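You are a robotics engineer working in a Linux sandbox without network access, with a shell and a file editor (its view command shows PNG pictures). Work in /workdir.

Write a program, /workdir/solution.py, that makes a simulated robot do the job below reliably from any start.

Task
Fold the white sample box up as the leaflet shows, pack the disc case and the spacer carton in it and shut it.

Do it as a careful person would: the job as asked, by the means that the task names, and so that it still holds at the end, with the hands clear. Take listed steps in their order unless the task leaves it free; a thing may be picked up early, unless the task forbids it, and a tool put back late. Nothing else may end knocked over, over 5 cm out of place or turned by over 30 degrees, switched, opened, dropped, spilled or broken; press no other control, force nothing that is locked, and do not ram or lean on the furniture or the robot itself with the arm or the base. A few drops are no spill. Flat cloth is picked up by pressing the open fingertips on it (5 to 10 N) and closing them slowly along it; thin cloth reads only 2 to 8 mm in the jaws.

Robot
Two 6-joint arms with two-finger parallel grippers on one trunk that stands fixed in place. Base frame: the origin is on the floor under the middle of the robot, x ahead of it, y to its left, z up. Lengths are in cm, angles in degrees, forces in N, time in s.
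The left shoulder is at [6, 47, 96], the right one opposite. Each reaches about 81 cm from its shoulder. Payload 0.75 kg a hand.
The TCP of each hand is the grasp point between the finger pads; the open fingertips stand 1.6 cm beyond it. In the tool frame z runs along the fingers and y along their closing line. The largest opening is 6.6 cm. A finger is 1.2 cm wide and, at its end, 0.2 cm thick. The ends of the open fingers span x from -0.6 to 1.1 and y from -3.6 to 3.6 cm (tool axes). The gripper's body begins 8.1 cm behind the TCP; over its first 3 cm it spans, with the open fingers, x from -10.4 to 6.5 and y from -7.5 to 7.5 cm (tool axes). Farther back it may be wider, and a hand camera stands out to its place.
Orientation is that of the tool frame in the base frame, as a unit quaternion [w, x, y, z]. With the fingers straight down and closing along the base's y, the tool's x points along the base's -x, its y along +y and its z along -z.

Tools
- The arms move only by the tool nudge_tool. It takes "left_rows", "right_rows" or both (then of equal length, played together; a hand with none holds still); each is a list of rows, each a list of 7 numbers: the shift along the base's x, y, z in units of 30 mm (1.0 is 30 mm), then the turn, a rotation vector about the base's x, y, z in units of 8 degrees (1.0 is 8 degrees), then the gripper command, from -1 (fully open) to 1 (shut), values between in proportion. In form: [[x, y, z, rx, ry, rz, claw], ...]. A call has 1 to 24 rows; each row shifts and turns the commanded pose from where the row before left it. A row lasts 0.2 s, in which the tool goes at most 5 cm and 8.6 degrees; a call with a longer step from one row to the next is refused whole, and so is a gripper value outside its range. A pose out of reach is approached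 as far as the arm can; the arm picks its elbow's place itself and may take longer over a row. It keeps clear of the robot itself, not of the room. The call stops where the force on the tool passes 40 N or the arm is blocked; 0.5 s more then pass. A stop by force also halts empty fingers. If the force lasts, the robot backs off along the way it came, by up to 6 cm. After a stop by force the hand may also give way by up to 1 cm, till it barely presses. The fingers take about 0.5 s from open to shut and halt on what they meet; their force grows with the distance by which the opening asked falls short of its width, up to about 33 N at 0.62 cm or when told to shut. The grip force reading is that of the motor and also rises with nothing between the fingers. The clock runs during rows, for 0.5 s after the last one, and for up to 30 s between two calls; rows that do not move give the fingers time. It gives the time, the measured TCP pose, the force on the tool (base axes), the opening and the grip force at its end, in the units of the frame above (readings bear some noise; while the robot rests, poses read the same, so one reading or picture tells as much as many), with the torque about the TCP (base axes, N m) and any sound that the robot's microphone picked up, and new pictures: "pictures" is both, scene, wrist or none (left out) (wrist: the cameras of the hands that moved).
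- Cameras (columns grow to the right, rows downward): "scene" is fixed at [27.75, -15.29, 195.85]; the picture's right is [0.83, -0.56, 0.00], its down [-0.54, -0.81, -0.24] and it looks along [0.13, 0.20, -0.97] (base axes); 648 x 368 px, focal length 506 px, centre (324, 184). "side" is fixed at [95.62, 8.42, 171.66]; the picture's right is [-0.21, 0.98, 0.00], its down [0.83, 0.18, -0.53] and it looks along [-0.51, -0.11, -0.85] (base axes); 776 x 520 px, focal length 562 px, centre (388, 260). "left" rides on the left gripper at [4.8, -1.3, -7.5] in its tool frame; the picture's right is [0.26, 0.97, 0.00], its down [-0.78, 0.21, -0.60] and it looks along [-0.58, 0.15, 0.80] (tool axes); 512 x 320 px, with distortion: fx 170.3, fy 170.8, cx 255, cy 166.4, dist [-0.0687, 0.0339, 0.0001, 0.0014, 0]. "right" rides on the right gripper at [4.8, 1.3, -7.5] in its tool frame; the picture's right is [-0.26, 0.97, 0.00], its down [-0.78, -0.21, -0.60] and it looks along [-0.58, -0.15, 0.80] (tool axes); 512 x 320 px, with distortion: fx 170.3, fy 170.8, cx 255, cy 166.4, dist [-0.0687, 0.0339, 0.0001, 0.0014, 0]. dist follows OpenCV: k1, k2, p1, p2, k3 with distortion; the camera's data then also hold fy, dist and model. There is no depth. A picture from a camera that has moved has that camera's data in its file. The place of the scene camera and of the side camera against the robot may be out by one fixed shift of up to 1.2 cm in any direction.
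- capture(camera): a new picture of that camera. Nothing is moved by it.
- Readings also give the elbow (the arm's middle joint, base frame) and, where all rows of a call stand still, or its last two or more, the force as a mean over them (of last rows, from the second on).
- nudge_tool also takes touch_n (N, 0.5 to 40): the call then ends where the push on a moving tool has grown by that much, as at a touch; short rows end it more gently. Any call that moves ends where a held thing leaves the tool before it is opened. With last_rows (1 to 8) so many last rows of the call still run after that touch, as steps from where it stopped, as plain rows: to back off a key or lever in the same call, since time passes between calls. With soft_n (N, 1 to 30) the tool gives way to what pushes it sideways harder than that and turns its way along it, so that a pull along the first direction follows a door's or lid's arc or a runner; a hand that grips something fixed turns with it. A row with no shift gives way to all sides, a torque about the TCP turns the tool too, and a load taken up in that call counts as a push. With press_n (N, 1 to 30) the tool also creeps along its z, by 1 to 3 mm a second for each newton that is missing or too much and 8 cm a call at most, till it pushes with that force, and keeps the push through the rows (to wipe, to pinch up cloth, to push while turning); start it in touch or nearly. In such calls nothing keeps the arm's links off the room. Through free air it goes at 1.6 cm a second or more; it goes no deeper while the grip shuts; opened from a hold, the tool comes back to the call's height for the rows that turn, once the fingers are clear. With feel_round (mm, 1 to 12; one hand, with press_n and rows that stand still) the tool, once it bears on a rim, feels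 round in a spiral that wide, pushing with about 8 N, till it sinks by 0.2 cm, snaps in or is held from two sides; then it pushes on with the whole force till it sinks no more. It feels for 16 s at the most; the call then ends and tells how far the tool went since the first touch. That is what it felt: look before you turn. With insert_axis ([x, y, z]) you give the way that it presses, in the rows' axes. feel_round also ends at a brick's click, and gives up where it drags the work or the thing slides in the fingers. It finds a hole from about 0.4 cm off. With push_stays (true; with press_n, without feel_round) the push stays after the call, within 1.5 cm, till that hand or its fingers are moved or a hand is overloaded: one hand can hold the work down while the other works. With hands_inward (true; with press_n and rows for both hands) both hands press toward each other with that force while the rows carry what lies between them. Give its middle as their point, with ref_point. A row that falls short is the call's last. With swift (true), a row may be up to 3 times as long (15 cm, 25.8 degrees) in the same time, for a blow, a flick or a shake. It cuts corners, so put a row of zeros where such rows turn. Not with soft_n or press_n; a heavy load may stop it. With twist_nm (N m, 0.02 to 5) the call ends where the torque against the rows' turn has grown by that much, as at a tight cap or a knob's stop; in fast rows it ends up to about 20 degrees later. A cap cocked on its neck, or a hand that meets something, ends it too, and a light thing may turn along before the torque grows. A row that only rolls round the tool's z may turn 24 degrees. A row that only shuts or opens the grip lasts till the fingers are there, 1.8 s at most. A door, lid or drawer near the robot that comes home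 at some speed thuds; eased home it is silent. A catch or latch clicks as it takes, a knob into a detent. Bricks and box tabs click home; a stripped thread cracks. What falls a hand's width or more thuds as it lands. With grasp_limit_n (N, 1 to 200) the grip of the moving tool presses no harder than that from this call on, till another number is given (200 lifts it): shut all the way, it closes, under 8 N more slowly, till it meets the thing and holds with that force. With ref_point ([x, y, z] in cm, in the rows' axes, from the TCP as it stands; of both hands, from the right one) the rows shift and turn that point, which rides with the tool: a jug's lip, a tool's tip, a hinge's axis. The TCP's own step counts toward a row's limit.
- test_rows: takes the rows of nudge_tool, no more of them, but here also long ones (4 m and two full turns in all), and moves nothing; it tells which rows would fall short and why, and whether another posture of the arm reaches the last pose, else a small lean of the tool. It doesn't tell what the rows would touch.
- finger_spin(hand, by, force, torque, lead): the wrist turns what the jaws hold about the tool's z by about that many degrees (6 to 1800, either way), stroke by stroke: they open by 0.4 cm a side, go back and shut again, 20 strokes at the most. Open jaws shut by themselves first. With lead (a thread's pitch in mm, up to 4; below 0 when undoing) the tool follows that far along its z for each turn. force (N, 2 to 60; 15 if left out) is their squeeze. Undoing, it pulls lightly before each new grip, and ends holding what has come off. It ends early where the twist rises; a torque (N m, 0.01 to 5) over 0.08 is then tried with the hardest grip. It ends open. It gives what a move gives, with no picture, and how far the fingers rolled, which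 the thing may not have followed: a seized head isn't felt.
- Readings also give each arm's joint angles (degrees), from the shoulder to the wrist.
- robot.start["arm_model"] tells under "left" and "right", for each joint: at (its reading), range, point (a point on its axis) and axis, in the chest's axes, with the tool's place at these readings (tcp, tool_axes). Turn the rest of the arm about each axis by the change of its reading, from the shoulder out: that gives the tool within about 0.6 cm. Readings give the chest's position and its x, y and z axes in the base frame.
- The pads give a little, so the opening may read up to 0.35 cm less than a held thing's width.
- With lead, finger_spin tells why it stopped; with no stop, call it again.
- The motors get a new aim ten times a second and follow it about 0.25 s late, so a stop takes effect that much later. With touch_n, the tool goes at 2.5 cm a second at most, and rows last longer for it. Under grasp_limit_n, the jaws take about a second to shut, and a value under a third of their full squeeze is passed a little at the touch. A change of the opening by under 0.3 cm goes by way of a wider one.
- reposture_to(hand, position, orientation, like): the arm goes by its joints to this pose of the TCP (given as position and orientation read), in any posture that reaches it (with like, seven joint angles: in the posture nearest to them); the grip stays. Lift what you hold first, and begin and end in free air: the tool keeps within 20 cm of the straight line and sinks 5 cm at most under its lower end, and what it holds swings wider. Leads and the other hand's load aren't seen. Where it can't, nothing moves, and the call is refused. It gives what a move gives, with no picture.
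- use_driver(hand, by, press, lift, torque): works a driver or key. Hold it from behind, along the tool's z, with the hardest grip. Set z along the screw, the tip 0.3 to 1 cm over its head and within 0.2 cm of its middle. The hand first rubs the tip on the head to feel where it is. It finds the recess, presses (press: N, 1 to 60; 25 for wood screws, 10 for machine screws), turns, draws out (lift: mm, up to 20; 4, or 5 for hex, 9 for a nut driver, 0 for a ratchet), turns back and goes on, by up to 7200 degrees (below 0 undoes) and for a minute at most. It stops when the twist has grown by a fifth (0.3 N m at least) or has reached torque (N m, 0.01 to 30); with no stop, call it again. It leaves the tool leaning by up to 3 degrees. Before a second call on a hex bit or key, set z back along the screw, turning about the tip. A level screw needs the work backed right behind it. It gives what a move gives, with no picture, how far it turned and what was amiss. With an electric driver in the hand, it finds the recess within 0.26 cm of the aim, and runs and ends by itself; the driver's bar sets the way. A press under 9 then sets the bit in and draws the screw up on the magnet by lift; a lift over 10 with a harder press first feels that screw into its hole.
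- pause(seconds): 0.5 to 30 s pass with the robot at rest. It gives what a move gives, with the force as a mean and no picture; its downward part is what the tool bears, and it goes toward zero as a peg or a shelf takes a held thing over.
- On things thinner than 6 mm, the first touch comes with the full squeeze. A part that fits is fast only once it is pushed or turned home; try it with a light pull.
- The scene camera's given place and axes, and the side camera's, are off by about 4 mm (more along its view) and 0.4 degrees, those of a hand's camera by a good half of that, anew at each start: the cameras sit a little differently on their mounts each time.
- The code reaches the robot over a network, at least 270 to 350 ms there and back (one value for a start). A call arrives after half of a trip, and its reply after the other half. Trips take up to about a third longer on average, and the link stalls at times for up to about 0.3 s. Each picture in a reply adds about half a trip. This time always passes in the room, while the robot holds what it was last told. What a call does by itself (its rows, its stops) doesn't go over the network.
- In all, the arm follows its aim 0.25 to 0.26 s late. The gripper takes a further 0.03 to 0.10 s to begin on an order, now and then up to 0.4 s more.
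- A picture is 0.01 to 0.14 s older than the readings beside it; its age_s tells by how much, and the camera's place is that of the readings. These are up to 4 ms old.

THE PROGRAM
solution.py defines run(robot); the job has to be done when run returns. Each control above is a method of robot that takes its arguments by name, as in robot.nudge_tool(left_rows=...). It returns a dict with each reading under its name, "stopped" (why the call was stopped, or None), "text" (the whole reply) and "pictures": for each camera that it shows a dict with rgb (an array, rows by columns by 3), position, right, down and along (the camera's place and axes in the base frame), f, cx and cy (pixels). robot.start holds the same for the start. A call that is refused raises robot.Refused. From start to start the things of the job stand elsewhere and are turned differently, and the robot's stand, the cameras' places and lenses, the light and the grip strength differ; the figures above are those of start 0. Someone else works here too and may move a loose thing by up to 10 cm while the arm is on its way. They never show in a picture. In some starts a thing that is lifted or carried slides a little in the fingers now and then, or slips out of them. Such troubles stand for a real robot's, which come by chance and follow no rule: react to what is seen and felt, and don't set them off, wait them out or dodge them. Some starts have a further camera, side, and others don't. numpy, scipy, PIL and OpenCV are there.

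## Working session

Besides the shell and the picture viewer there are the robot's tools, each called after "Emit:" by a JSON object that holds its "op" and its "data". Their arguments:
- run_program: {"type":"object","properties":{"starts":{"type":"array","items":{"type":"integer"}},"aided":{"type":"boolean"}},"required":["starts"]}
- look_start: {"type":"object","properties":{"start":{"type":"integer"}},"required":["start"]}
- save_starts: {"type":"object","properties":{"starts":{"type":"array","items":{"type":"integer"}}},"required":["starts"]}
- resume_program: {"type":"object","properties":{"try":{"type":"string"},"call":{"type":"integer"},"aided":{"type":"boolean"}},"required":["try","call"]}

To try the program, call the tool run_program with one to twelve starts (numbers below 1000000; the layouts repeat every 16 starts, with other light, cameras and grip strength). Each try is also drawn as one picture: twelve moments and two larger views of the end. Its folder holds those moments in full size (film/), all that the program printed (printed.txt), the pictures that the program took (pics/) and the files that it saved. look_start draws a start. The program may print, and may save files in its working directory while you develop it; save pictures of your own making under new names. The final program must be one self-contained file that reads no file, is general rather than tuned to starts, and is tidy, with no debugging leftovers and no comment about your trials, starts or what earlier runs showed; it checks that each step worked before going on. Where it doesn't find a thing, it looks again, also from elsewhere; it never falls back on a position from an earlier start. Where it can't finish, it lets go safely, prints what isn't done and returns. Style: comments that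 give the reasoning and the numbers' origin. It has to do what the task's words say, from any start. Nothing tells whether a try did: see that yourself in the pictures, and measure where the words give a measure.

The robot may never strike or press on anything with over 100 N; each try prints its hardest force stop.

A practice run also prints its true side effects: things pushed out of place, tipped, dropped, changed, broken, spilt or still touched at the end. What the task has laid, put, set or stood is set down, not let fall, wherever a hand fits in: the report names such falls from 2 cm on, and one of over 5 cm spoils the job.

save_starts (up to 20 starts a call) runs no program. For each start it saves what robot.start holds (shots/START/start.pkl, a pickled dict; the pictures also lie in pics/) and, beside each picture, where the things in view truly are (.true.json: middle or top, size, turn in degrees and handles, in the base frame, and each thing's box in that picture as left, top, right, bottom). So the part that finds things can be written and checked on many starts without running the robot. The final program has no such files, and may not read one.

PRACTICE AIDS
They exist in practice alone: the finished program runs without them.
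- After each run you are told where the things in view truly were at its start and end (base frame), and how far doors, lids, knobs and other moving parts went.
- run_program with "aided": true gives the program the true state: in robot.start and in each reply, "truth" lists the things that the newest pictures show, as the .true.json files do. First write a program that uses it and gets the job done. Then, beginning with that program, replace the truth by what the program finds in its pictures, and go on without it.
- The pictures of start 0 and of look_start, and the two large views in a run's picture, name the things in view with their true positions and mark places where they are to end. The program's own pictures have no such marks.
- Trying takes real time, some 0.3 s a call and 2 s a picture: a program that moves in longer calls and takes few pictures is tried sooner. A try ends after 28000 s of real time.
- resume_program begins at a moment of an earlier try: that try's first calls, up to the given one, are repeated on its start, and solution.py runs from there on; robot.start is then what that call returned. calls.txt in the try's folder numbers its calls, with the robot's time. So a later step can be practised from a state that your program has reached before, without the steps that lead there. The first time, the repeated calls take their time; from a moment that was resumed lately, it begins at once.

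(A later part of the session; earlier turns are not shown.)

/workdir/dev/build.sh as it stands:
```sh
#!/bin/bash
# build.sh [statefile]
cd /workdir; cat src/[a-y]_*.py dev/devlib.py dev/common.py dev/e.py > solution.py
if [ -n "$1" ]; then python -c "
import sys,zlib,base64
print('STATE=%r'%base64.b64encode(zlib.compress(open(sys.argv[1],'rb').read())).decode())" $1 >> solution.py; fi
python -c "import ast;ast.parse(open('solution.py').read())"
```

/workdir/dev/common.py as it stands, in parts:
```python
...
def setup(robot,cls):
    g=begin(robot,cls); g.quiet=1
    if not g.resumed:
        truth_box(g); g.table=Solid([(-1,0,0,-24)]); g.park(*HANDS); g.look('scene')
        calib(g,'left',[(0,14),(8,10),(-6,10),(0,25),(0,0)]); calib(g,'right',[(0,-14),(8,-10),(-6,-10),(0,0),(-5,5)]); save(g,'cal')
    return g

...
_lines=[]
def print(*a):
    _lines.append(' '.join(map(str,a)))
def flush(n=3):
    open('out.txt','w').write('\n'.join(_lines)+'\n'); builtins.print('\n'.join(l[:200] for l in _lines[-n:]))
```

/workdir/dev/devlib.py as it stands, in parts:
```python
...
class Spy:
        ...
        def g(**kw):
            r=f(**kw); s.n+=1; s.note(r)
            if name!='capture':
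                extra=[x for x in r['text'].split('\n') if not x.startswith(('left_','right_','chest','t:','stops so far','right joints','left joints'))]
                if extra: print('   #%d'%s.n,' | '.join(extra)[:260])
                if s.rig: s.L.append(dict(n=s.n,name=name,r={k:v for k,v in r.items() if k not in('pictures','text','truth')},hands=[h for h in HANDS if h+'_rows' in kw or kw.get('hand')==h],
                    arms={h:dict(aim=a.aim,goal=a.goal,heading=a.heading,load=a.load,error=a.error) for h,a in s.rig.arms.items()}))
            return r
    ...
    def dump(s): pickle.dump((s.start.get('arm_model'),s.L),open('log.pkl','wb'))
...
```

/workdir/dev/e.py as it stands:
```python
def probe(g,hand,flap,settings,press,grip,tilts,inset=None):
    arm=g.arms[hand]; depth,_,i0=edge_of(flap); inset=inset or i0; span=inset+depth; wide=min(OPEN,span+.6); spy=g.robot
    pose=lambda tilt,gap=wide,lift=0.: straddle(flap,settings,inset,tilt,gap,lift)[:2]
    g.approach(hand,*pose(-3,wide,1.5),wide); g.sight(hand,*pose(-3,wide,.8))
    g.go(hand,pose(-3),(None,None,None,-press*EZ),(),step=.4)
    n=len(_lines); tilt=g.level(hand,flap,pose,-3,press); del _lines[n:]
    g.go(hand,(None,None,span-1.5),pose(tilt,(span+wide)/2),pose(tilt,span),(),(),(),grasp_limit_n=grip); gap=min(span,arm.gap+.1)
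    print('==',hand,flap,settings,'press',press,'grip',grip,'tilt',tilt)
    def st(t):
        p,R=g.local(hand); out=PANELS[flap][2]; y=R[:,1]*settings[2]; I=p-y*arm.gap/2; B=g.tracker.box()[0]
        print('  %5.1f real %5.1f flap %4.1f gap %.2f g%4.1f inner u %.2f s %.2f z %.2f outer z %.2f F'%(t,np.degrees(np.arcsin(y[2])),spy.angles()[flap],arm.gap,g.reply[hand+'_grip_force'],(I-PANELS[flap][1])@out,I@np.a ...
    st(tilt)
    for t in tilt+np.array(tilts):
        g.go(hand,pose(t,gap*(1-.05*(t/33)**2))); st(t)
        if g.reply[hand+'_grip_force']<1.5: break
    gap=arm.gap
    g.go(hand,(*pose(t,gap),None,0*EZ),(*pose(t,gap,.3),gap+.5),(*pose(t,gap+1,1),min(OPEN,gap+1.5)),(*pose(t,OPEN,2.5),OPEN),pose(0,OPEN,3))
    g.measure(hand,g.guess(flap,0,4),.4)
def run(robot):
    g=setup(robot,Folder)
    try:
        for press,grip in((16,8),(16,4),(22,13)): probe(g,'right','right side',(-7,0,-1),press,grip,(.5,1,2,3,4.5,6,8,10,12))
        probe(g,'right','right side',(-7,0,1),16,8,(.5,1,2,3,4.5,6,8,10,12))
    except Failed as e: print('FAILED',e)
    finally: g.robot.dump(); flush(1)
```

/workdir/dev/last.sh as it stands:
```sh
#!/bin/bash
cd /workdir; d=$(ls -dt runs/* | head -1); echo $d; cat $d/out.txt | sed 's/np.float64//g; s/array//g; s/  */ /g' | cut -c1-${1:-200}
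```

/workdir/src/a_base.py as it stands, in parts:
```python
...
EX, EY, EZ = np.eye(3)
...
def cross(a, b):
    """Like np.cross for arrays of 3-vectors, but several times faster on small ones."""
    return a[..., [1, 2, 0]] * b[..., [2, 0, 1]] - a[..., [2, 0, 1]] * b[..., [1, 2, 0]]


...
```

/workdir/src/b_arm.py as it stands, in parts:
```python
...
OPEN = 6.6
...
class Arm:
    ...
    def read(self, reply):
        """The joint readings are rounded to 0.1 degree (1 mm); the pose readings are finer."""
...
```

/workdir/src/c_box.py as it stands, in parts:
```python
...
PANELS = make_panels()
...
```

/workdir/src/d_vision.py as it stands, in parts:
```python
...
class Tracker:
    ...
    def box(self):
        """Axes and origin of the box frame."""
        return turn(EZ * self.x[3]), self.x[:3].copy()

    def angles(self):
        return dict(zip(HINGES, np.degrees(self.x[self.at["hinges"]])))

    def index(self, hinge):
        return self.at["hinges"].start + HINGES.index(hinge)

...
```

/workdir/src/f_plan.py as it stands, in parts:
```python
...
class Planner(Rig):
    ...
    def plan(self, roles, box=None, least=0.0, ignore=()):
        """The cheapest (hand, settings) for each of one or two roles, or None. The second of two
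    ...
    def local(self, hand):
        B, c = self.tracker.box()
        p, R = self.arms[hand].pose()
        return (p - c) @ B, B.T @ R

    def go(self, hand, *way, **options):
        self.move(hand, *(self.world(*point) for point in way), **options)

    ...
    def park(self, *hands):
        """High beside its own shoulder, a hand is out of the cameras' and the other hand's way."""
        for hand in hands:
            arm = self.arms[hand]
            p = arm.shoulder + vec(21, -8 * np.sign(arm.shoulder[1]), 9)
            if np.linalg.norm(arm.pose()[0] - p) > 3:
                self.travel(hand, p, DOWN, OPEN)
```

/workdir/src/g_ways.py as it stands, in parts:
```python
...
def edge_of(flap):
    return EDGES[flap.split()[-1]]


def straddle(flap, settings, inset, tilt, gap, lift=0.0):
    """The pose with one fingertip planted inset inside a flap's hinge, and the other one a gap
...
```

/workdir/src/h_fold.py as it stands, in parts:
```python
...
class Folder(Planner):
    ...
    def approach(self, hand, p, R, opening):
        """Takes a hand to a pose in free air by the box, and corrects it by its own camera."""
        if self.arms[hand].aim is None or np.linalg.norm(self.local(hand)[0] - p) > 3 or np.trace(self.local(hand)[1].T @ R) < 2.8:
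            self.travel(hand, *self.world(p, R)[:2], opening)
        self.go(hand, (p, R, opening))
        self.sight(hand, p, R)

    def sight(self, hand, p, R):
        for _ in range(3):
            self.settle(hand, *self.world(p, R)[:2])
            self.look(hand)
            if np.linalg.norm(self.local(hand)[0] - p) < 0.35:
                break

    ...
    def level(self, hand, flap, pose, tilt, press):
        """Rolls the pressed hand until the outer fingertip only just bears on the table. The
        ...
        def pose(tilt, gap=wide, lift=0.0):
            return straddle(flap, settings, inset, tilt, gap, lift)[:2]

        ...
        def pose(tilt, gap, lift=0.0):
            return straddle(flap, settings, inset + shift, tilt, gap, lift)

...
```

```bash
cd /workdir; dev/last.sh 150 | head -70
```

```text
runs/031_start5
== right right side (-7, 0, -1) press 16 grip 8 tilt -2.5
 -2.5 real -2.4 flap 0.2 gap 6.14 g 6.2 inner u -0.97 s -7.03 z 0.34 outer z 0.07 F [ 3. 2. 16.]
 -2.0 real -2.1 flap 0.7 gap 6.14 g 6.1 inner u -0.98 s -7.03 z 0.34 outer z 0.11 F [ 2. 0. 15.]
 -1.5 real -1.6 flap 1.3 gap 6.14 g 6.2 inner u -0.98 s -7.04 z 0.34 outer z 0.17 F [ 4. 3. 17.]
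 -0.5 real -0.5 flap 2.6 gap 6.14 g 6.2 inner u -0.97 s -7.03 z 0.34 outer z 0.29 F [ 6. 3. 15.]
 0.5 real 0.4 flap 3.7 gap 6.12 g 5.6 inner u -0.97 s -7.04 z 0.34 outer z 0.39 F [ 3. 1. 16.]
 2.0 real 1.7 flap 5.3 gap 6.12 g 5.9 inner u -0.99 s -7.04 z 0.31 outer z 0.49 F [ 1. 1. 13.]
 3.5 real 3.2 flap 7.0 gap 6.12 g 5.4 inner u -0.98 s -7.04 z 0.34 outer z 0.68 F [ 3. 2. 13.]
 5.5 real 5.0 flap 9.3 gap 6.10 g 5.2 inner u -0.99 s -7.07 z 0.34 outer z 0.87 F [ 2. 1. 17.]
 7.5 real 7.0 flap 11.4 gap 6.07 g 9.2 inner u -0.99 s -7.08 z 0.36 outer z 1.10 F [ 6. 2. 17.]
 9.5 real 8.2 flap 0.0 gap 4.67 g 0.4 inner u -0.89 s -7.11 z 0.33 outer z 1.00 F [-2. -2. 20.]
#60 measured right side guess 0 seen 0.7+-1.0 true 0.0; fit 1.00 252 box off [-0.07 0.67] 0.9
== right right side (-7, 0, -1) press 16 grip 4 tilt -2.25
 -2.2 real -2.4 flap 0.1 gap 6.16 g 3.8 inner u -1.07 s -7.06 z 0.35 outer z 0.09 F [ 4. 4. 15.]
 -1.8 real -2.0 flap 0.7 gap 6.16 g 4.0 inner u -1.07 s -7.06 z 0.36 outer z 0.14 F [ 3. 2. 15.]
 -1.2 real -1.4 flap 1.3 gap 6.16 g 3.8 inner u -1.08 s -7.06 z 0.38 outer z 0.23 F [ 2. 2. 14.]
 -0.2 real -0.5 flap 2.5 gap 6.14 g 3.0 inner u -1.07 s -7.07 z 0.37 outer z 0.32 F [ 2. 1. 13.]
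 0.8 real 0.5 flap 3.6 gap 6.14 g 3.7 inner u -1.07 s -7.06 z 0.35 outer z 0.41 F [-1. -2. 15.]
 2.2 real 1.8 flap 5.3 gap 6.14 g 2.7 inner u -1.07 s -7.08 z 0.37 outer z 0.56 F [ 2. 1. 15.]
 3.8 real 3.1 flap 6.7 gap 6.14 g 3.2 inner u -1.08 s -7.10 z 0.36 outer z 0.69 F [ 3. 2. 16.]
 5.8 real 4.2 flap 0.4 gap 4.67 g 2.7 inner u -1.02 s -7.06 z 0.36 outer z 0.70 F [-6. -6. 21.]
 7.8 real 6.2 flap 0.4 gap 4.62 g 0.8 inner u -1.00 s -7.06 z 0.37 outer z 0.87 F [-7. -6. 19.]
#81 measured right side guess 0 seen 1.0+-1.0 true 0.4; fit 1.00 250 box off [-0.09 0.59] 0.7
== right right side (-7, 0, -1) press 22 grip 13 tilt -2.25
 -2.2 real -2.4 flap 0.6 gap 6.16 g11.4 inner u -1.06 s -7.06 z 0.33 outer z 0.06 F [ 3. 1. 22.]
 -1.8 real -1.9 flap 1.1 gap 6.16 g10.8 inner u -1.07 s -7.07 z 0.33 outer z 0.12 F [ 4. 2. 22.]
 -1.2 real -1.7 flap 1.6 gap 6.16 g10.6 inner u -1.07 s -7.07 z 0.33 outer z 0.15 F [ 5. 2. 24.]
 -0.2 real -0.7 flap 2.7 gap 6.14 g10.4 inner u -1.08 s -7.09 z 0.33 outer z 0.25 F [-0. -2. 22.]
 0.8 real 0.3 flap 4.0 gap 6.14 g10.9 inner u -1.09 s -7.10 z 0.33 outer z 0.36 F [ 4. 3. 24.]
 2.2 real 1.7 flap 5.7 gap 6.14 g13.5 inner u -1.06 s -7.10 z 0.34 outer z 0.52 F [ 5. 4. 22.]
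 3.8 real 3.1 flap 7.2 gap 6.14 g12.8 inner u -1.07 s -7.11 z 0.35 outer z 0.68 F [ 1. -2. 20.]
 5.8 real 5.1 flap 9.7 gap 6.12 g12.3 inner u -1.08 s -7.13 z 0.38 outer z 0.92 F [ 3. 1. 20.]
 7.8 real 7.1 flap 12.0 gap 6.10 g11.9 inner u -1.07 s -7.13 z 0.35 outer z 1.10 F [ 4. -1. 20.]
 9.8 real 8.6 flap 13.9 gap 6.07 g11.0 inner u -1.06 s -7.12 z 0.37 outer z 1.27 F [ 2. 0. 22.]
#101 measured right side guess 0 seen 0.6+-1.0 true 0.0; fit 1.04 261 box off [-0.11 0.59] 0.6
== right right side (-7, 0, 1) press 16 grip 8 tilt -2.25
 -2.2 real -2.2 flap 0.5 gap 6.21 g 8.0 inner u -1.00 s -6.95 z 0.36 outer z 0.13 F [ 1. 1. 14.]
 -1.8 real -1.7 flap 1.1 gap 6.19 g 8.2 inner u -1.00 s -6.96 z 0.37 outer z 0.19 F [ 1. 1. 14.]
 -1.2 real -1.3 flap 1.6 gap 6.19 g 8.0 inner u -1.00 s -6.97 z 0.37 outer z 0.23 F [ 3. 3. 16.]
 -0.2 real -0.2 flap 2.9 gap 6.19 g 7.9 inner u -1.04 s -6.95 z 0.37 outer z 0.35 F [ 2. 2. 14.]
 0.8 real 0.8 flap 4.1 gap 6.19 g 8.1 inner u -1.04 s -6.95 z 0.37 outer z 0.46 F [ 1. -0. 13.]
 2.2 real 2.1 flap 5.6 gap 6.16 g 7.1 inner u -1.08 s -6.99 z 0.36 outer z 0.59 F [ 4. 3. 14.]
 3.8 real 3.3 flap 7.1 gap 6.14 g 6.5 inner u -1.07 s -7.00 z 0.37 outer z 0.73 F [ 2. 1. 14.]
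 5.8 real 5.3 flap 9.1 gap 6.14 g 5.7 inner u -1.12 s -7.03 z 0.37 outer z 0.93 F [ 1. -1. 14.]
 7.8 real 7.1 flap 11.1 gap 6.12 g 5.9 inner u -1.14 s -7.03 z 0.39 outer z 1.15 F [ 1. -0. 13.]
 9.8 real 8.4 flap 0.0 gap 4.67 g 0.0 inner u -1.07 s -7.01 z 0.34 outer z 1.02 F [-4. -3. 17.]
#128 measured right side guess 0 seen 0.2+-1.3 true 0.0; fit 0.97 127 box off [-0.25 0.68] 1.3
```

```bash
cd /workdir; python - <<'E'
s=open('dev/e.py').read()
s=s.replace("tilts,inset=None)","tilts,X=0,inset=None)").replace("pose(tilt,span),(),(),(),grasp","pose(tilt,span),(),(None,None,None,-press*EZ-X*PANELS[flap][2]),(),(),grasp").replace("'grip',grip,","'grip',grip,'X',X,")
a=s.index("        for press,grip in"); b=s.index("    except")
s=s[:a]+'''        T=(2,6,10,14,18,23,28,33,38,43)
        probe(g,'right','right side',(-7,0,-1),18,12,T,7)
        probe(g,'right','inner',(0,0,1),18,12,T,7)
        probe(g,'left','right wing',(24.5,0,1) if g.plan(g.roles['right wing']) is None else g.plan(g.roles['right wing'])[0][1],16,12,T,7) if not g.park('right') else 0
        probe(g,'left','tuck',g.plan(g.roles['tuck'])[0][1],16,10,T,7)
'''+s[b:]
open('dev/e.py','w').write(s)
E
dev/build.sh runs/030_start5/state_cal.pkl
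```

```text
(no output)
```

Emit:
{"op": "resume_program", "data": {"try": "runs/030_start5", "call": 36, "aided": true}}

```text
start 5: the program ran to its end; ended at 262 s after 73 calls; force stops 0; side effects: none; picture: runs/032_start5/film.png
truly, at the start (base frame, cm): white sample box middle [38.2, -2.6, 74.1], turned -1.0 degrees; disc case middle [33.4, -30.8, 75.1], turned -81.0 degrees; white sample box inside top [38.2, -2.4, 74.3], turned -1.0 degrees; spacer carton middle [51.9, -30.3, 75.1], turned -156.0 degrees; white sample box inner wall middle [38.0, -20.0, 74.1], turned to -0.0 degrees (shut 90.0, open 0.0); white sample box wall top middle [38.0, -17.2, 74.1], turned to -0.0 degrees (shut 90.0, open 0.0); white sample box left back ear middle [26.6, 9.2, 74.1], turned to 0.0 degrees (shut 90.0, open 0.0); white sample box left side middle [26.5, -2.4, 74.1], turned to 0.0 degrees (shut 90.0, open 0.0); white sample box front wall middle [38.1, -14.3, 74.1], turned to -0.0 degrees (shut 90.0, open 0.0); white sample box back wall middle [38.3, 9.2, 74.1], turned to -0.0 degrees (shut 90.0, open 0.0); white sample box right front ear middle [49.8, -14.4, 74.1], turned to -0.0 degrees (shut 90.0, open 0.0); white sample box left lid wing middle [27.7, 20.8, 74.1], turned to 0.0 degrees (shut 90.0, open 0.0); white sample box left front ear middle [26.4, -14.2, 74.1], turned to -0.0 degrees (shut 90.0, open 0.0); white sample box lid middle [38.4, 20.4, 74.1], turned to 0.0 degrees (shut 90.0, open 0.0); white sample box right back ear middle [50.0, 9.0, 74.1], turned to 0.0 degrees (shut 90.0, open 0.0); white sample box right side middle [49.9, -2.7, 74.1], turned to 0.0 degrees (shut 90.0, open 0.0)
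truly, at the end (base frame, cm): white sample box middle [35.9, -2.1, 74.2], turned -2.0 degrees; disc case middle [33.4, -30.8, 75.1], turned -81.0 degrees; white sample box inside top [35.9, -1.9, 74.3], turned -2.0 degrees; spacer carton middle [51.9, -30.3, 75.1], turned -156.0 degrees; white sample box lid flap middle [37.1, 31.6, 74.2], turned to 0.9 degrees (shut 90.0, open 0.0); white sample box lid middle [36.7, 20.8, 74.1], turned to 0.2 degrees (shut 90.0, open 0.0); white sample box right lid wing middle [47.4, 20.8, 74.2], turned to 0.8 degrees (shut 90.0, open 0.0); white sample box left lid wing middle [26.0, 21.5, 74.2], turned to 0.1 degrees (shut 90.0, open 0.0); white sample box back wall middle [36.3, 9.6, 74.2], turned to -0.2 degrees (shut 90.0, open 0.0); white sample box right back ear middle [48.0, 9.2, 74.2], turned to 0.2 degrees (shut 90.0, open 0.0); white sample box left back ear middle [24.6, 10.0, 74.2], turned to 0.1 degrees (shut 90.0, open 0.0); white sample box right side middle [47.6, -2.5, 74.2], turned to 0.1 degrees (shut 90.0, open 0.0); white sample box left side middle [24.2, -1.7, 74.2], turned to 0.0 degrees (shut 90.0, open 0.0); white sample box inner wall middle [35.3, -19.5, 74.7], turned to 12.3 degrees (shut 90.0, open 0.0); white sample box wall top middle [35.4, -16.7, 74.2], turned to 0.5 degrees (shut 90.0, open 0.0); white sample box left front ear middle [23.8, -13.4, 74.2], turned to 0.0 degrees (shut 90.0, open 0.0)
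truly, parts that move: white sample box inner wall turns from 90 (shut) to 0 (open) degrees: -0 at the start, -0.4 to 34.9 on the way, 12.3 at the end; white sample box wall top turns from 90 (shut) to 0 (open) degrees: -0 at the start, -0 to 11.1 on the way, 0.5 at the end; white sample box left back ear turns from 90 (shut) to 0 (open) degrees: 0 at the start, 0 to 0.1 on the way, 0.1 at the end; white sample box left side turns from 90 (shut) to 0 (open) degrees: 0 at the start, 0 to 0 on the way, 0 at the end; white sample box front wall turns from 90 (shut) to 0 (open) degrees: -0 at the start, -0.3 to 0.1 on the way, -0 at the end; white sample box back wall turns from 90 (shut) to 0 (open) degrees: -0 at the start, -0.2 to -0 on the way, -0.2 at the end; white sample box right front ear turns from 90 (shut) to 0 (open) degrees: -0 at the start, -0 to 0.1 on the way, 0.1 at the end; white sample box left lid wing turns from 90 (shut) to 0 (open) degrees: 0 at the start, 0 to 0.1 on the way, 0.1 at the end
#109 measured tuck guess 0 seen 1.5+-1.4 true 0.9; fit 1.12 87 box off [-0.11  0.74] 1.0
```

```bash
cd /workdir; dev/last.sh 150 | head -70
```

```text
runs/032_start5
== right right side (-7, 0, -1) press 18 grip 12 X 7 tilt -2.0
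 -2.0 real -3.4 flap -0.0 gap 5.06 g 3.6 inner u -0.62 s -6.97 z 0.34 outer z 0.04 F [ 6. -2. 16.]
 0.0 real -2.0 flap 1.1 gap 4.78 g 4.0 inner u -1.14 s -6.97 z 0.32 outer z 0.15 F [10. 2. 18.]
 4.0 real 1.7 flap 4.5 gap 4.76 g 3.1 inner u -1.22 s -6.98 z 0.36 outer z 0.50 F [ 8. 0. 17.]
 8.0 real 5.5 flap 8.1 gap 4.76 g 3.3 inner u -1.30 s -7.03 z 0.38 outer z 0.84 F [ 8. -2. 18.]
 12.0 real 9.5 flap 0.1 gap 4.53 g 0.1 inner u -1.27 s -7.03 z 0.35 outer z 1.09 F [ 6. -2. 21.]
#53 measured right side guess 0 seen 0.4+-1.1 true 0.1; fit 1.04 252 box off [0.06 0.4 ] 0.7
== right inner (0, 0, 1) press 18 grip 12 X 7 tilt -2.5
 -2.5 real -2.7 flap -0.4 gap 5.27 g 9.6 inner u -0.43 s 0.05 z 0.36 outer z 0.11 F [-0. -9. 19.]
 -0.5 real -1.3 flap 1.1 gap 5.27 g10.5 inner u -0.45 s 0.04 z 0.36 outer z 0.24 F [-0. -7. 14.]
 3.5 real 2.4 flap 3.9 gap 5.24 g 9.9 inner u -0.55 s 0.04 z 0.36 outer z 0.57 F [ -0. -10. 18.]
 7.5 real 6.3 flap 6.2 gap 5.24 g 9.8 inner u -0.59 s 0.02 z 0.35 outer z 0.93 F [-1. -9. 18.]
 11.5 real 10.0 flap 8.4 gap 5.24 g10.5 inner u -0.61 s 0.03 z 0.39 outer z 1.30 F [-1. -9. 22.]
 15.5 real 13.7 flap 10.6 gap 5.22 g10.0 inner u -0.63 s 0.02 z 0.38 outer z 1.62 F [ -2. -10. 19.]
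 20.5 real 18.6 flap 13.4 gap 5.22 g 9.8 inner u -0.65 s 0.02 z 0.38 outer z 2.04 F [ -0. -10. 18.]
 25.5 real 23.3 flap 16.8 gap 5.20 g10.1 inner u -0.68 s 0.01 z 0.39 outer z 2.45 F [ 1. -11. 19.]
 30.5 real 28.2 flap 22.1 gap 5.17 g 9.6 inner u -0.69 s 0.00 z 0.40 outer z 2.84 F [ 1. -11. 21.]
 35.5 real 33.2 flap 27.6 gap 5.13 g 9.9 inner u -0.71 s 0.01 z 0.39 outer z 3.20 F [ 1. -9. 24.]
 40.5 real 37.9 flap 34.9 gap 5.08 g 9.8 inner u -0.71 s -0.01 z 0.42 outer z 3.54 F [ -1. -11. 23.]
#74 measured top guess 0 seen 2.4+-1.7 true 0.5; inner guess 0 seen 9.1+-2.1 true 12.3; fit 1.02 100 box off [-0.15 0.53] 0.6
== left right wing ((20.5), 0, 1) press 16 grip 12 X 7 tilt -2.5
 -2.5 real -3.8 flap 0.0 gap 4.44 g 6.5 inner u -1.13 s 20.44 z 0.18 outer z -0.11 F [ 5. 2. 14.]
 -0.5 real -2.1 flap 1.6 gap 4.14 g 3.3 inner u -1.64 s 20.45 z 0.15 outer z 0.00 F [ 6. 1. 17.]
 3.5 real 1.5 flap 5.2 gap 4.14 g 2.5 inner u -1.65 s 20.49 z 0.18 outer z 0.28 F [ 7. 0. 17.]
 7.5 real 5.5 flap 9.0 gap 4.14 g 2.6 inner u -1.67 s 20.51 z 0.21 outer z 0.61 F [ 5. 0. 15.]
 11.5 real 9.7 flap 0.8 gap 3.96 g 0.1 inner u -1.64 s 20.58 z 0.20 outer z 0.87 F [ 4. 2. 17.]
#91 measured right wing guess 0 seen 1.0+-2.2 true 0.8; fit 1.04 215 box off [0.02 0.61] 1.7
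== left tuck ((0.0), 0, 1) press 16 grip 10 X 7 tilt -2.0
 -2.0 real -2.5 flap 0.2 gap 5.31 g 8.8 inner u -1.05 s 0.04 z 0.25 outer z 0.02 F [-1. 8. 18.]
 0.0 real -0.6 flap 2.6 gap 5.31 g 8.4 inner u -1.09 s 0.02 z 0.28 outer z 0.22 F [-1. 8. 17.]
 4.0 real 3.1 flap 7.3 gap 5.29 g 8.0 inner u -1.22 s -0.01 z 0.30 outer z 0.58 F [-1. 7. 12.]
 8.0 real 6.9 flap 12.1 gap 5.27 g 9.2 inner u -1.25 s -0.05 z 0.32 outer z 0.95 F [-3. 9. 16.]
 12.0 real 10.3 flap 0.9 gap 4.21 g 0.0 inner u -1.41 s -0.19 z 0.29 outer z 1.04 F [-1. 4. 15.]
#109 measured tuck guess 0 seen 1.5+-1.4 true 0.9; fit 1.12 87 box off [-0.11 0.74] 1.0
```

```bash
cd /workdir; python - <<'E'
s=open('dev/e.py').read()
s=s.replace("pose(tilt,span),(),(None,None,None,-press*EZ-X*PANELS[flap][2]),(),(),grasp_limit_n=grip); gap=min(span,arm.gap+.1)",
"""pose(tilt,span),(),(),(),grasp_limit_n=6); gap=min(span,arm.gap+.1); g0=arm.gap
    g.go(hand,pose(tilt+.7,gap),pose(tilt+1.5,gap),pose(tilt+2.5,gap)); g.go(hand,(None,None,None,-press*EZ-X*PANELS[flap][2]),(),(),grasp_limit_n=grip)""").replace("'tilt',tilt)","'tilt',tilt,'nip',g0,span)")
s=s.replace("T=(2,6,10,14,18,23,28,33,38,43)","T=(6,10,14,18,25,32,39,46)").replace(",18,12,T,7)",",22,13,T,4)").replace(",16,12,T,7)",",22,13,T,4)").replace(",16,10,T,7)",",22,13,T,4)")
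s=s.replace("        probe(g,'right','inner',(0,0,1),22,13,T,4)\n","")
open('dev/e.py','w').write(s)
E
dev/build.sh runs/030_start5/state_cal.pkl
```

```text
(no output)
```

Emit:
{"op": "resume_program", "data": {"try": "runs/030_start5", "call": 36, "aided": true}}

```text
start 5: the program ran to its end; ended at 236 s after 64 calls; force stops 0; side effects: none; picture: runs/033_start5/film.png
truly, at the start (base frame, cm): white sample box middle [38.2, -2.6, 74.1], turned -1.0 degrees; disc case middle [33.4, -30.8, 75.1], turned -81.0 degrees; white sample box inside top [38.2, -2.4, 74.3], turned -1.0 degrees; spacer carton middle [51.9, -30.3, 75.1], turned -156.0 degrees; white sample box inner wall middle [38.0, -20.0, 74.1], turned to -0.0 degrees (shut 90.0, open 0.0); white sample box wall top middle [38.0, -17.2, 74.1], turned to -0.0 degrees (shut 90.0, open 0.0); white sample box left back ear middle [26.6, 9.2, 74.1], turned to 0.0 degrees (shut 90.0, open 0.0); white sample box left side middle [26.5, -2.4, 74.1], turned to 0.0 degrees (shut 90.0, open 0.0); white sample box front wall middle [38.1, -14.3, 74.1], turned to -0.0 degrees (shut 90.0, open 0.0); white sample box back wall middle [38.3, 9.2, 74.1], turned to -0.0 degrees (shut 90.0, open 0.0); white sample box right front ear middle [49.8, -14.4, 74.1], turned to -0.0 degrees (shut 90.0, open 0.0); white sample box left lid wing middle [27.7, 20.8, 74.1], turned to 0.0 degrees (shut 90.0, open 0.0); white sample box left front ear middle [26.4, -14.2, 74.1], turned to -0.0 degrees (shut 90.0, open 0.0); white sample box lid middle [38.4, 20.4, 74.1], turned to 0.0 degrees (shut 90.0, open 0.0); white sample box right back ear middle [50.0, 9.0, 74.1], turned to 0.0 degrees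 (shut 90.0, open 0.0); white sample box right side middle [49.9, -2.7, 74.1], turned to 0.0 degrees (shut 90.0, open 0.0)
truly, at the end (base frame, cm): white sample box middle [37.8, -2.6, 74.2], turned -1.0 degrees; disc case middle [33.4, -30.8, 75.1], turned -81.0 degrees; white sample box inside top [37.8, -2.5, 74.3], turned -1.0 degrees; spacer carton middle [51.9, -30.3, 75.1], turned -156.0 degrees; white sample box lid flap middle [38.2, 31.0, 74.2], turned to 0.2 degrees (shut 90.0, open 0.0); white sample box lid middle [38.1, 20.3, 74.1], turned to 0.0 degrees (shut 90.0, open 0.0); white sample box right lid wing middle [48.8, 20.5, 74.3], turned to 3.6 degrees (shut 90.0, open 0.0); white sample box left lid wing middle [27.4, 20.8, 74.2], turned to 0.2 degrees (shut 90.0, open 0.0); white sample box back wall middle [38.0, 9.1, 74.2], turned to -0.1 degrees (shut 90.0, open 0.0); white sample box right back ear middle [49.7, 8.9, 74.2], turned to -0.0 degrees (shut 90.0, open 0.0); white sample box left back ear middle [26.3, 9.2, 74.2], turned to 0.1 degrees (shut 90.0, open 0.0); white sample box right side middle [49.5, -2.8, 74.2], turned to 0.5 degrees (shut 90.0, open 0.0); white sample box left side middle [26.1, -2.5, 74.2], turned to 0.2 degrees (shut 90.0, open 0.0); white sample box inner wall middle [37.6, -20.1, 74.2], turned to -0.0 degrees (shut 90.0, open 0.0); white sample box wall top middle [37.6, -17.2, 74.2], turned to -0.0 degrees (shut 90.0, open 0.0); white sample box left front ear middle [26.0, -14.2, 74.2], turned to 0.1 degrees (shut 90.0, open 0.0)
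truly, parts that move: white sample box inner wall turns from 90 (shut) to 0 (open) degrees: -0 at the start, -0 to -0 on the way, -0 at the end; white sample box wall top turns from 90 (shut) to 0 (open) degrees: -0 at the start, -0 to -0 on the way, -0 at the end; white sample box left back ear turns from 90 (shut) to 0 (open) degrees: 0 at the start, 0 to 0.1 on the way, 0.1 at the end; white sample box left side turns from 90 (shut) to 0 (open) degrees: 0 at the start, 0 to 0.2 on the way, 0.2 at the end; white sample box front wall turns from 90 (shut) to 0 (open) degrees: -0 at the start, -0 to 0.2 on the way, 0.2 at the end; white sample box back wall turns from 90 (shut) to 0 (open) degrees: -0 at the start, -0.1 to -0 on the way, -0.1 at the end; white sample box right front ear turns from 90 (shut) to 0 (open) degrees: -0 at the start, -0 to -0 on the way, 0 at the end; white sample box left lid wing turns from 90 (shut) to 0 (open) degrees: 0 at the start, 0 to 0.2 on the way, 0.2 at the end
#100 measured tuck guess 0 seen 0.9+-1.3 true 0.2; fit 1.13 95 box off [-0.27  0.76] 1.2
```

```bash
cd /workdir; dev/last.sh 150 | head -70
```

```text
runs/033_start5
== right right side (-7, 0, -1) press 22 grip 13 X 4 tilt -2.5 nip 6.05 6.16
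 -2.5 real -0.8 flap 2.5 gap 6.03 g12.0 inner u -0.92 s -7.13 z 0.39 outer z 0.31 F [12. 4. 20.]
 3.5 real 2.0 flap 4.7 gap 5.89 g10.5 inner u -1.05 s -7.19 z 0.35 outer z 0.56 F [ 4. -2. 20.]
 7.5 real 4.6 flap 0.5 gap 4.62 g 0.0 inner u -1.02 s -7.22 z 0.34 outer z 0.71 F [ 1. -6. 27.]
#58 measured right side guess 0 seen 1.1+-1.0 true 0.5; fit 1.06 261 box off [-0.17 0.59] 0.4
== left right wing ((20.5), 0, 1) press 22 grip 13 X 4 tilt -2.0 nip 5.5 5.5200000000000005
 -2.0 real -0.6 flap 3.1 gap 5.45 g12.7 inner u -1.36 s 20.63 z 0.15 outer z 0.09 F [ 7. -1. 19.]
 4.0 real 2.6 flap 7.1 gap 5.45 g12.4 inner u -1.43 s 20.68 z 0.17 outer z 0.42 F [ 8. -1. 19.]
 8.0 real 6.3 flap 11.9 gap 5.43 g10.7 inner u -1.49 s 20.71 z 0.19 outer z 0.79 F [ 8. -1. 21.]
 12.0 real 10.5 flap 17.1 gap 5.38 g12.8 inner u -1.47 s 20.74 z 0.20 outer z 1.19 F [ 5. 0. 24.]
 16.0 real 13.6 flap 3.5 gap 3.91 g 0.1 inner u -1.47 s 20.79 z 0.22 outer z 1.14 F [-3. 4. 24.]
#79 measured right wing guess 0 seen 4.2+-1.8 true 3.5; fit 1.05 232 box off [-0.25 0.72] 1.1
== left tuck ((0.0), 0, 1) press 22 grip 13 X 4 tilt -2.0 nip 5.31 5.51
 -2.0 real 0.1 flap 3.4 gap 5.29 g12.4 inner u -1.11 s -0.08 z 0.32 outer z 0.33 F [ 3. 4. 18.]
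 4.0 real 3.0 flap 7.0 gap 5.27 g11.9 inner u -1.12 s -0.09 z 0.33 outer z 0.60 F [ 1. 5. 21.]
 8.0 real 6.9 flap 11.9 gap 5.22 g11.1 inner u -1.10 s -0.08 z 0.30 outer z 0.93 F [ 2. 4. 22.]
 12.0 real 10.4 flap 0.2 gap 3.96 g 0.1 inner u -1.06 s -0.17 z 0.33 outer z 1.05 F [ 4. 1. 13.]
#100 measured tuck guess 0 seen 0.9+-1.3 true 0.2; fit 1.13 95 box off [-0.27 0.76] 1.2
```

```bash
cd /workdir; cp dev/e.py dev/probe.py; cat > dev/e.py <<'E'
def profile(g,hand,flap,settings,press,grip,inset):
    arm=g.arms[hand]; depth,_,i0=edge_of(flap); span=inset+depth; wide=min(OPEN,span+.5); spy=g.robot
    pose=lambda tilt,gap=wide,lift=0.: straddle(flap,settings,inset,tilt,gap,lift)[:2]
    g.approach(hand,*pose(-3,wide,1.5),wide); g.sight(hand,*pose(-3,wide,.8))
    g.go(hand,pose(-3),(None,None,None,-press*EZ),(),step=.4)
    n=len(_lines); tilt=g.level(hand,flap,pose,-3.5,press); del _lines[n:]
    print('==',hand,flap,settings,'press',press,'grip',grip,'tilt',tilt,'span',span)
    def st(t):
        p,R=g.local(hand); out=PANELS[flap][2]; y=R[:,1]*settings[2]; I=p-y*arm.gap/2; B=g.tracker.box()[0]; ax=B@cross(out,EZ)
        print('  %5.2f real %5.2f flap %4.1f gap %.2f g%4.1f inner u %.2f z %.2f outer u %.2f z %.2f share %.2f'%(t,np.degrees(np.arcsin(y[2])),spy.angles()[flap],arm.gap,g.reply[hand+'_grip_force'],(I-PANELS[flap][1])@out,I[2],(I+y*arm.gap-PANELS[flap][1])@out,(I+y*arm.gap)[2],.5+100*ax@g.reply[hand+'_moment']/press/arm.gap))
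    for t in tilt+np.array([-.3,0,.4,.8,1.2,1.6,2,2.4,2.8,3.2]):
        g.go(hand,pose(t),())
        g.go(hand,(None,None,span-1.),pose(t,(span+wide)/2),pose(t,span),(),(),(),grasp_limit_n=grip); st(t)
        g.go(hand,(*pose(t),wide),(),())
    g.go(hand,(*pose(t),None,0*EZ),pose(0,OPEN,3))
def run(robot):
    g=setup(robot,Folder)
    try:
        profile(g,'left','tuck',g.plan(g.roles['tuck'])[0][1],20,5,1.2)
        profile(g,'left','tuck',g.plan(g.roles['tuck'])[0][1],20,10,1.2)
    except Failed as e: print('FAILED',e)
    finally: g.robot.dump(); flush(1)
E
dev/build.sh runs/030_start5/state_cal.pkl
```

```text
(no output)
```

Emit:
{"op": "resume_program", "data": {"try": "runs/030_start5", "call": 36, "aided": true}}

```text
start 5: the program ran to its end; ended at 363 s after 87 calls; force stops 0; side effects: none; picture: runs/034_start5/film.png
truly, at the start (base frame, cm): white sample box middle [38.2, -2.6, 74.1], turned -1.0 degrees; disc case middle [33.4, -30.8, 75.1], turned -81.0 degrees; white sample box inside top [38.2, -2.4, 74.3], turned -1.0 degrees; spacer carton middle [51.9, -30.3, 75.1], turned -156.0 degrees; white sample box inner wall middle [38.0, -20.0, 74.1], turned to -0.0 degrees (shut 90.0, open 0.0); white sample box wall top middle [38.0, -17.2, 74.1], turned to -0.0 degrees (shut 90.0, open 0.0); white sample box left back ear middle [26.6, 9.2, 74.1], turned to 0.0 degrees (shut 90.0, open 0.0); white sample box left side middle [26.5, -2.4, 74.1], turned to 0.0 degrees (shut 90.0, open 0.0); white sample box front wall middle [38.1, -14.3, 74.1], turned to -0.0 degrees (shut 90.0, open 0.0); white sample box back wall middle [38.3, 9.2, 74.1], turned to -0.0 degrees (shut 90.0, open 0.0); white sample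 box right front ear middle [49.8, -14.4, 74.1], turned to -0.0 degrees (shut 90.0, open 0.0); white sample box left lid wing middle [27.7, 20.8, 74.1], turned to 0.0 degrees (shut 90.0, open 0.0); white sample box left front ear middle [26.4, -14.2, 74.1], turned to -0.0 degrees (shut 90.0, open 0.0); white sample box lid middle [38.4, 20.4, 74.1], turned to 0.0 degrees (shut 90.0, open 0.0); white sample box right back ear middle [50.0, 9.0, 74.1], turned to 0.0 degrees (shut 90.0, open 0.0); white sample box right side middle [49.9, -2.7, 74.1], turned to 0.0 degrees (shut 90.0, open 0.0)
truly, at the end (base frame, cm): white sample box middle [38.4, -3.1, 74.2], turned 0.0 degrees; disc case middle [33.4, -30.8, 75.1], turned -81.0 degrees; white sample box inside top [38.4, -3.0, 74.3], turned 0.0 degrees; spacer carton middle [51.9, -30.3, 75.1], turned -156.0 degrees; white sample box lid flap middle [38.4, 30.5, 74.2], turned to 1.4 degrees (shut 90.0, open 0.0); white sample box back wall middle [38.4, 8.6, 74.2], turned to -0.0 degrees (shut 90.0, open 0.0); white sample box left side middle [26.7, -3.1, 74.2], turned to 0.0 degrees (shut 90.0, open 0.0); white sample box left back ear middle [26.7, 8.6, 74.2], turned to -0.0 degrees (shut 90.0, open 0.0); white sample box lid middle [38.4, 19.8, 74.1], turned to 0.0 degrees (shut 90.0, open 0.0); white sample box right lid wing middle [49.1, 20.1, 74.2], turned to 0.3 degrees (shut 90.0, open 0.0); white sample box left lid wing middle [27.7, 20.1, 74.2], turned to 0.3 degrees (shut 90.0, open 0.0); white sample box right side middle [50.1, -3.2, 74.2], turned to 0.0 degrees (shut 90.0, open 0.0); white sample box front wall middle [38.4, -14.9, 74.2], turned to 0.0 degrees (shut 90.0, open 0.0); white sample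 box right back ear middle [50.1, 8.5, 74.2], turned to 0.3 degrees (shut 90.0, open 0.0); white sample box left front ear middle [26.7, -14.9, 74.2], turned to 0.0 degrees (shut 90.0, open 0.0); white sample box wall top middle [38.4, -17.8, 74.2], turned to 0.0 degrees (shut 90.0, open 0.0)
truly, parts that move: white sample box inner wall turns from 90 (shut) to 0 (open) degrees: -0 at the start, -0 to -0 on the way, -0 at the end; white sample box wall top turns from 90 (shut) to 0 (open) degrees: -0 at the start, -0 to -0 on the way, 0 at the end; white sample box left back ear turns from 90 (shut) to 0 (open) degrees: 0 at the start, 0 to 0 on the way, -0 at the end; white sample box left side turns from 90 (shut) to 0 (open) degrees: 0 at the start, 0 to 0.1 on the way, 0 at the end; white sample box front wall turns from 90 (shut) to 0 (open) degrees: -0 at the start, -0 to -0 on the way, 0 at the end; white sample box back wall turns from 90 (shut) to 0 (open) degrees: -0 at the start, -0.2 to -0 on the way, -0 at the end; white sample box right front ear turns from 90 (shut) to 0 (open) degrees: -0 at the start, -0 to -0 on the way, -0 at the end; white sample box left lid wing turns from 90 (shut) to 0 (open) degrees: 0 at the start, 0 to 0.4 on the way, 0.3 at the end
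   1.20 real  1.00 flap  1.6 gap 5.27 g 8.8 inner u -1.20 z 0.28 outer u 4.07 z 0.37 share 0.06
```

```bash
cd /workdir; dev/last.sh 150 | head -70
```

```text
runs/034_start5
== left tuck ((0.0), 0, 1) press 20 grip 5 tilt -2.5 span 5.51
 -2.80 real -2.54 flap 0.1 gap 5.82 g 4.9 inner u -0.98 z 0.28 outer u 4.83 z 0.02 share 0.29
 -2.50 real -2.67 flap 0.2 gap 5.13 g 5.8 inner u -0.97 z 0.27 outer u 4.15 z 0.03 share 0.02
 -2.10 real -2.23 flap 0.3 gap 5.22 g 5.7 inner u -1.12 z 0.28 outer u 4.10 z 0.07 share -0.05
 -1.70 real -1.94 flap 0.5 gap 5.20 g 6.8 inner u -1.21 z 0.31 outer u 3.99 z 0.13 share 0.09
 -1.30 real -1.54 flap 0.5 gap 5.22 g 2.9 inner u -1.21 z 0.30 outer u 4.01 z 0.16 share -0.06
 -0.90 real -1.37 flap 0.6 gap 5.20 g 4.6 inner u -1.29 z 0.31 outer u 3.91 z 0.19 share 0.14
 -0.50 real -0.74 flap 0.7 gap 5.15 g 5.9 inner u -1.21 z 0.30 outer u 3.94 z 0.23 share 0.03
 -0.10 real -0.24 flap 0.7 gap 5.17 g 3.6 inner u -1.24 z 0.30 outer u 3.93 z 0.28 share -0.02
 0.30 real 0.13 flap 0.8 gap 5.06 g 4.3 inner u -1.14 z 0.30 outer u 3.92 z 0.32 share 0.03
 0.70 real 0.51 flap 0.9 gap 5.04 g 4.9 inner u -1.19 z 0.30 outer u 3.85 z 0.35 share 0.12
== left tuck ((0.0), 0, 1) press 20 grip 10 tilt -2.0 span 5.51
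 -2.30 real -2.34 flap 1.0 gap 5.20 g 9.2 inner u -0.89 z 0.24 outer u 4.31 z 0.03 share -0.01
 -2.00 real -1.91 flap 1.4 gap 5.38 g 8.9 inner u -1.17 z 0.25 outer u 4.21 z 0.07 share 0.05
 -1.60 real -1.69 flap 1.6 gap 5.36 g 8.9 inner u -1.17 z 0.24 outer u 4.19 z 0.09 share 0.10
 -1.20 real -1.19 flap 1.9 gap 5.36 g 8.8 inner u -1.16 z 0.26 outer u 4.20 z 0.15 share -0.00
 -0.80 real -0.82 flap 1.9 gap 5.34 g 9.3 inner u -1.20 z 0.26 outer u 4.14 z 0.18 share 0.05
 -0.40 real -0.62 flap 1.5 gap 5.34 g 8.3 inner u -1.19 z 0.27 outer u 4.15 z 0.21 share 0.12
 0.00 real -0.24 flap 1.7 gap 5.31 g 8.9 inner u -1.20 z 0.28 outer u 4.11 z 0.26 share 0.07
 0.40 real 0.24 flap 1.5 gap 5.29 g 8.8 inner u -1.18 z 0.28 outer u 4.11 z 0.30 share 0.03
 0.80 real 0.51 flap 1.5 gap 5.29 g 8.6 inner u -1.20 z 0.28 outer u 4.09 z 0.32 share 0.07
 1.20 real 1.00 flap 1.6 gap 5.27 g 8.8 inner u -1.20 z 0.28 outer u 4.07 z 0.37 share 0.06
```

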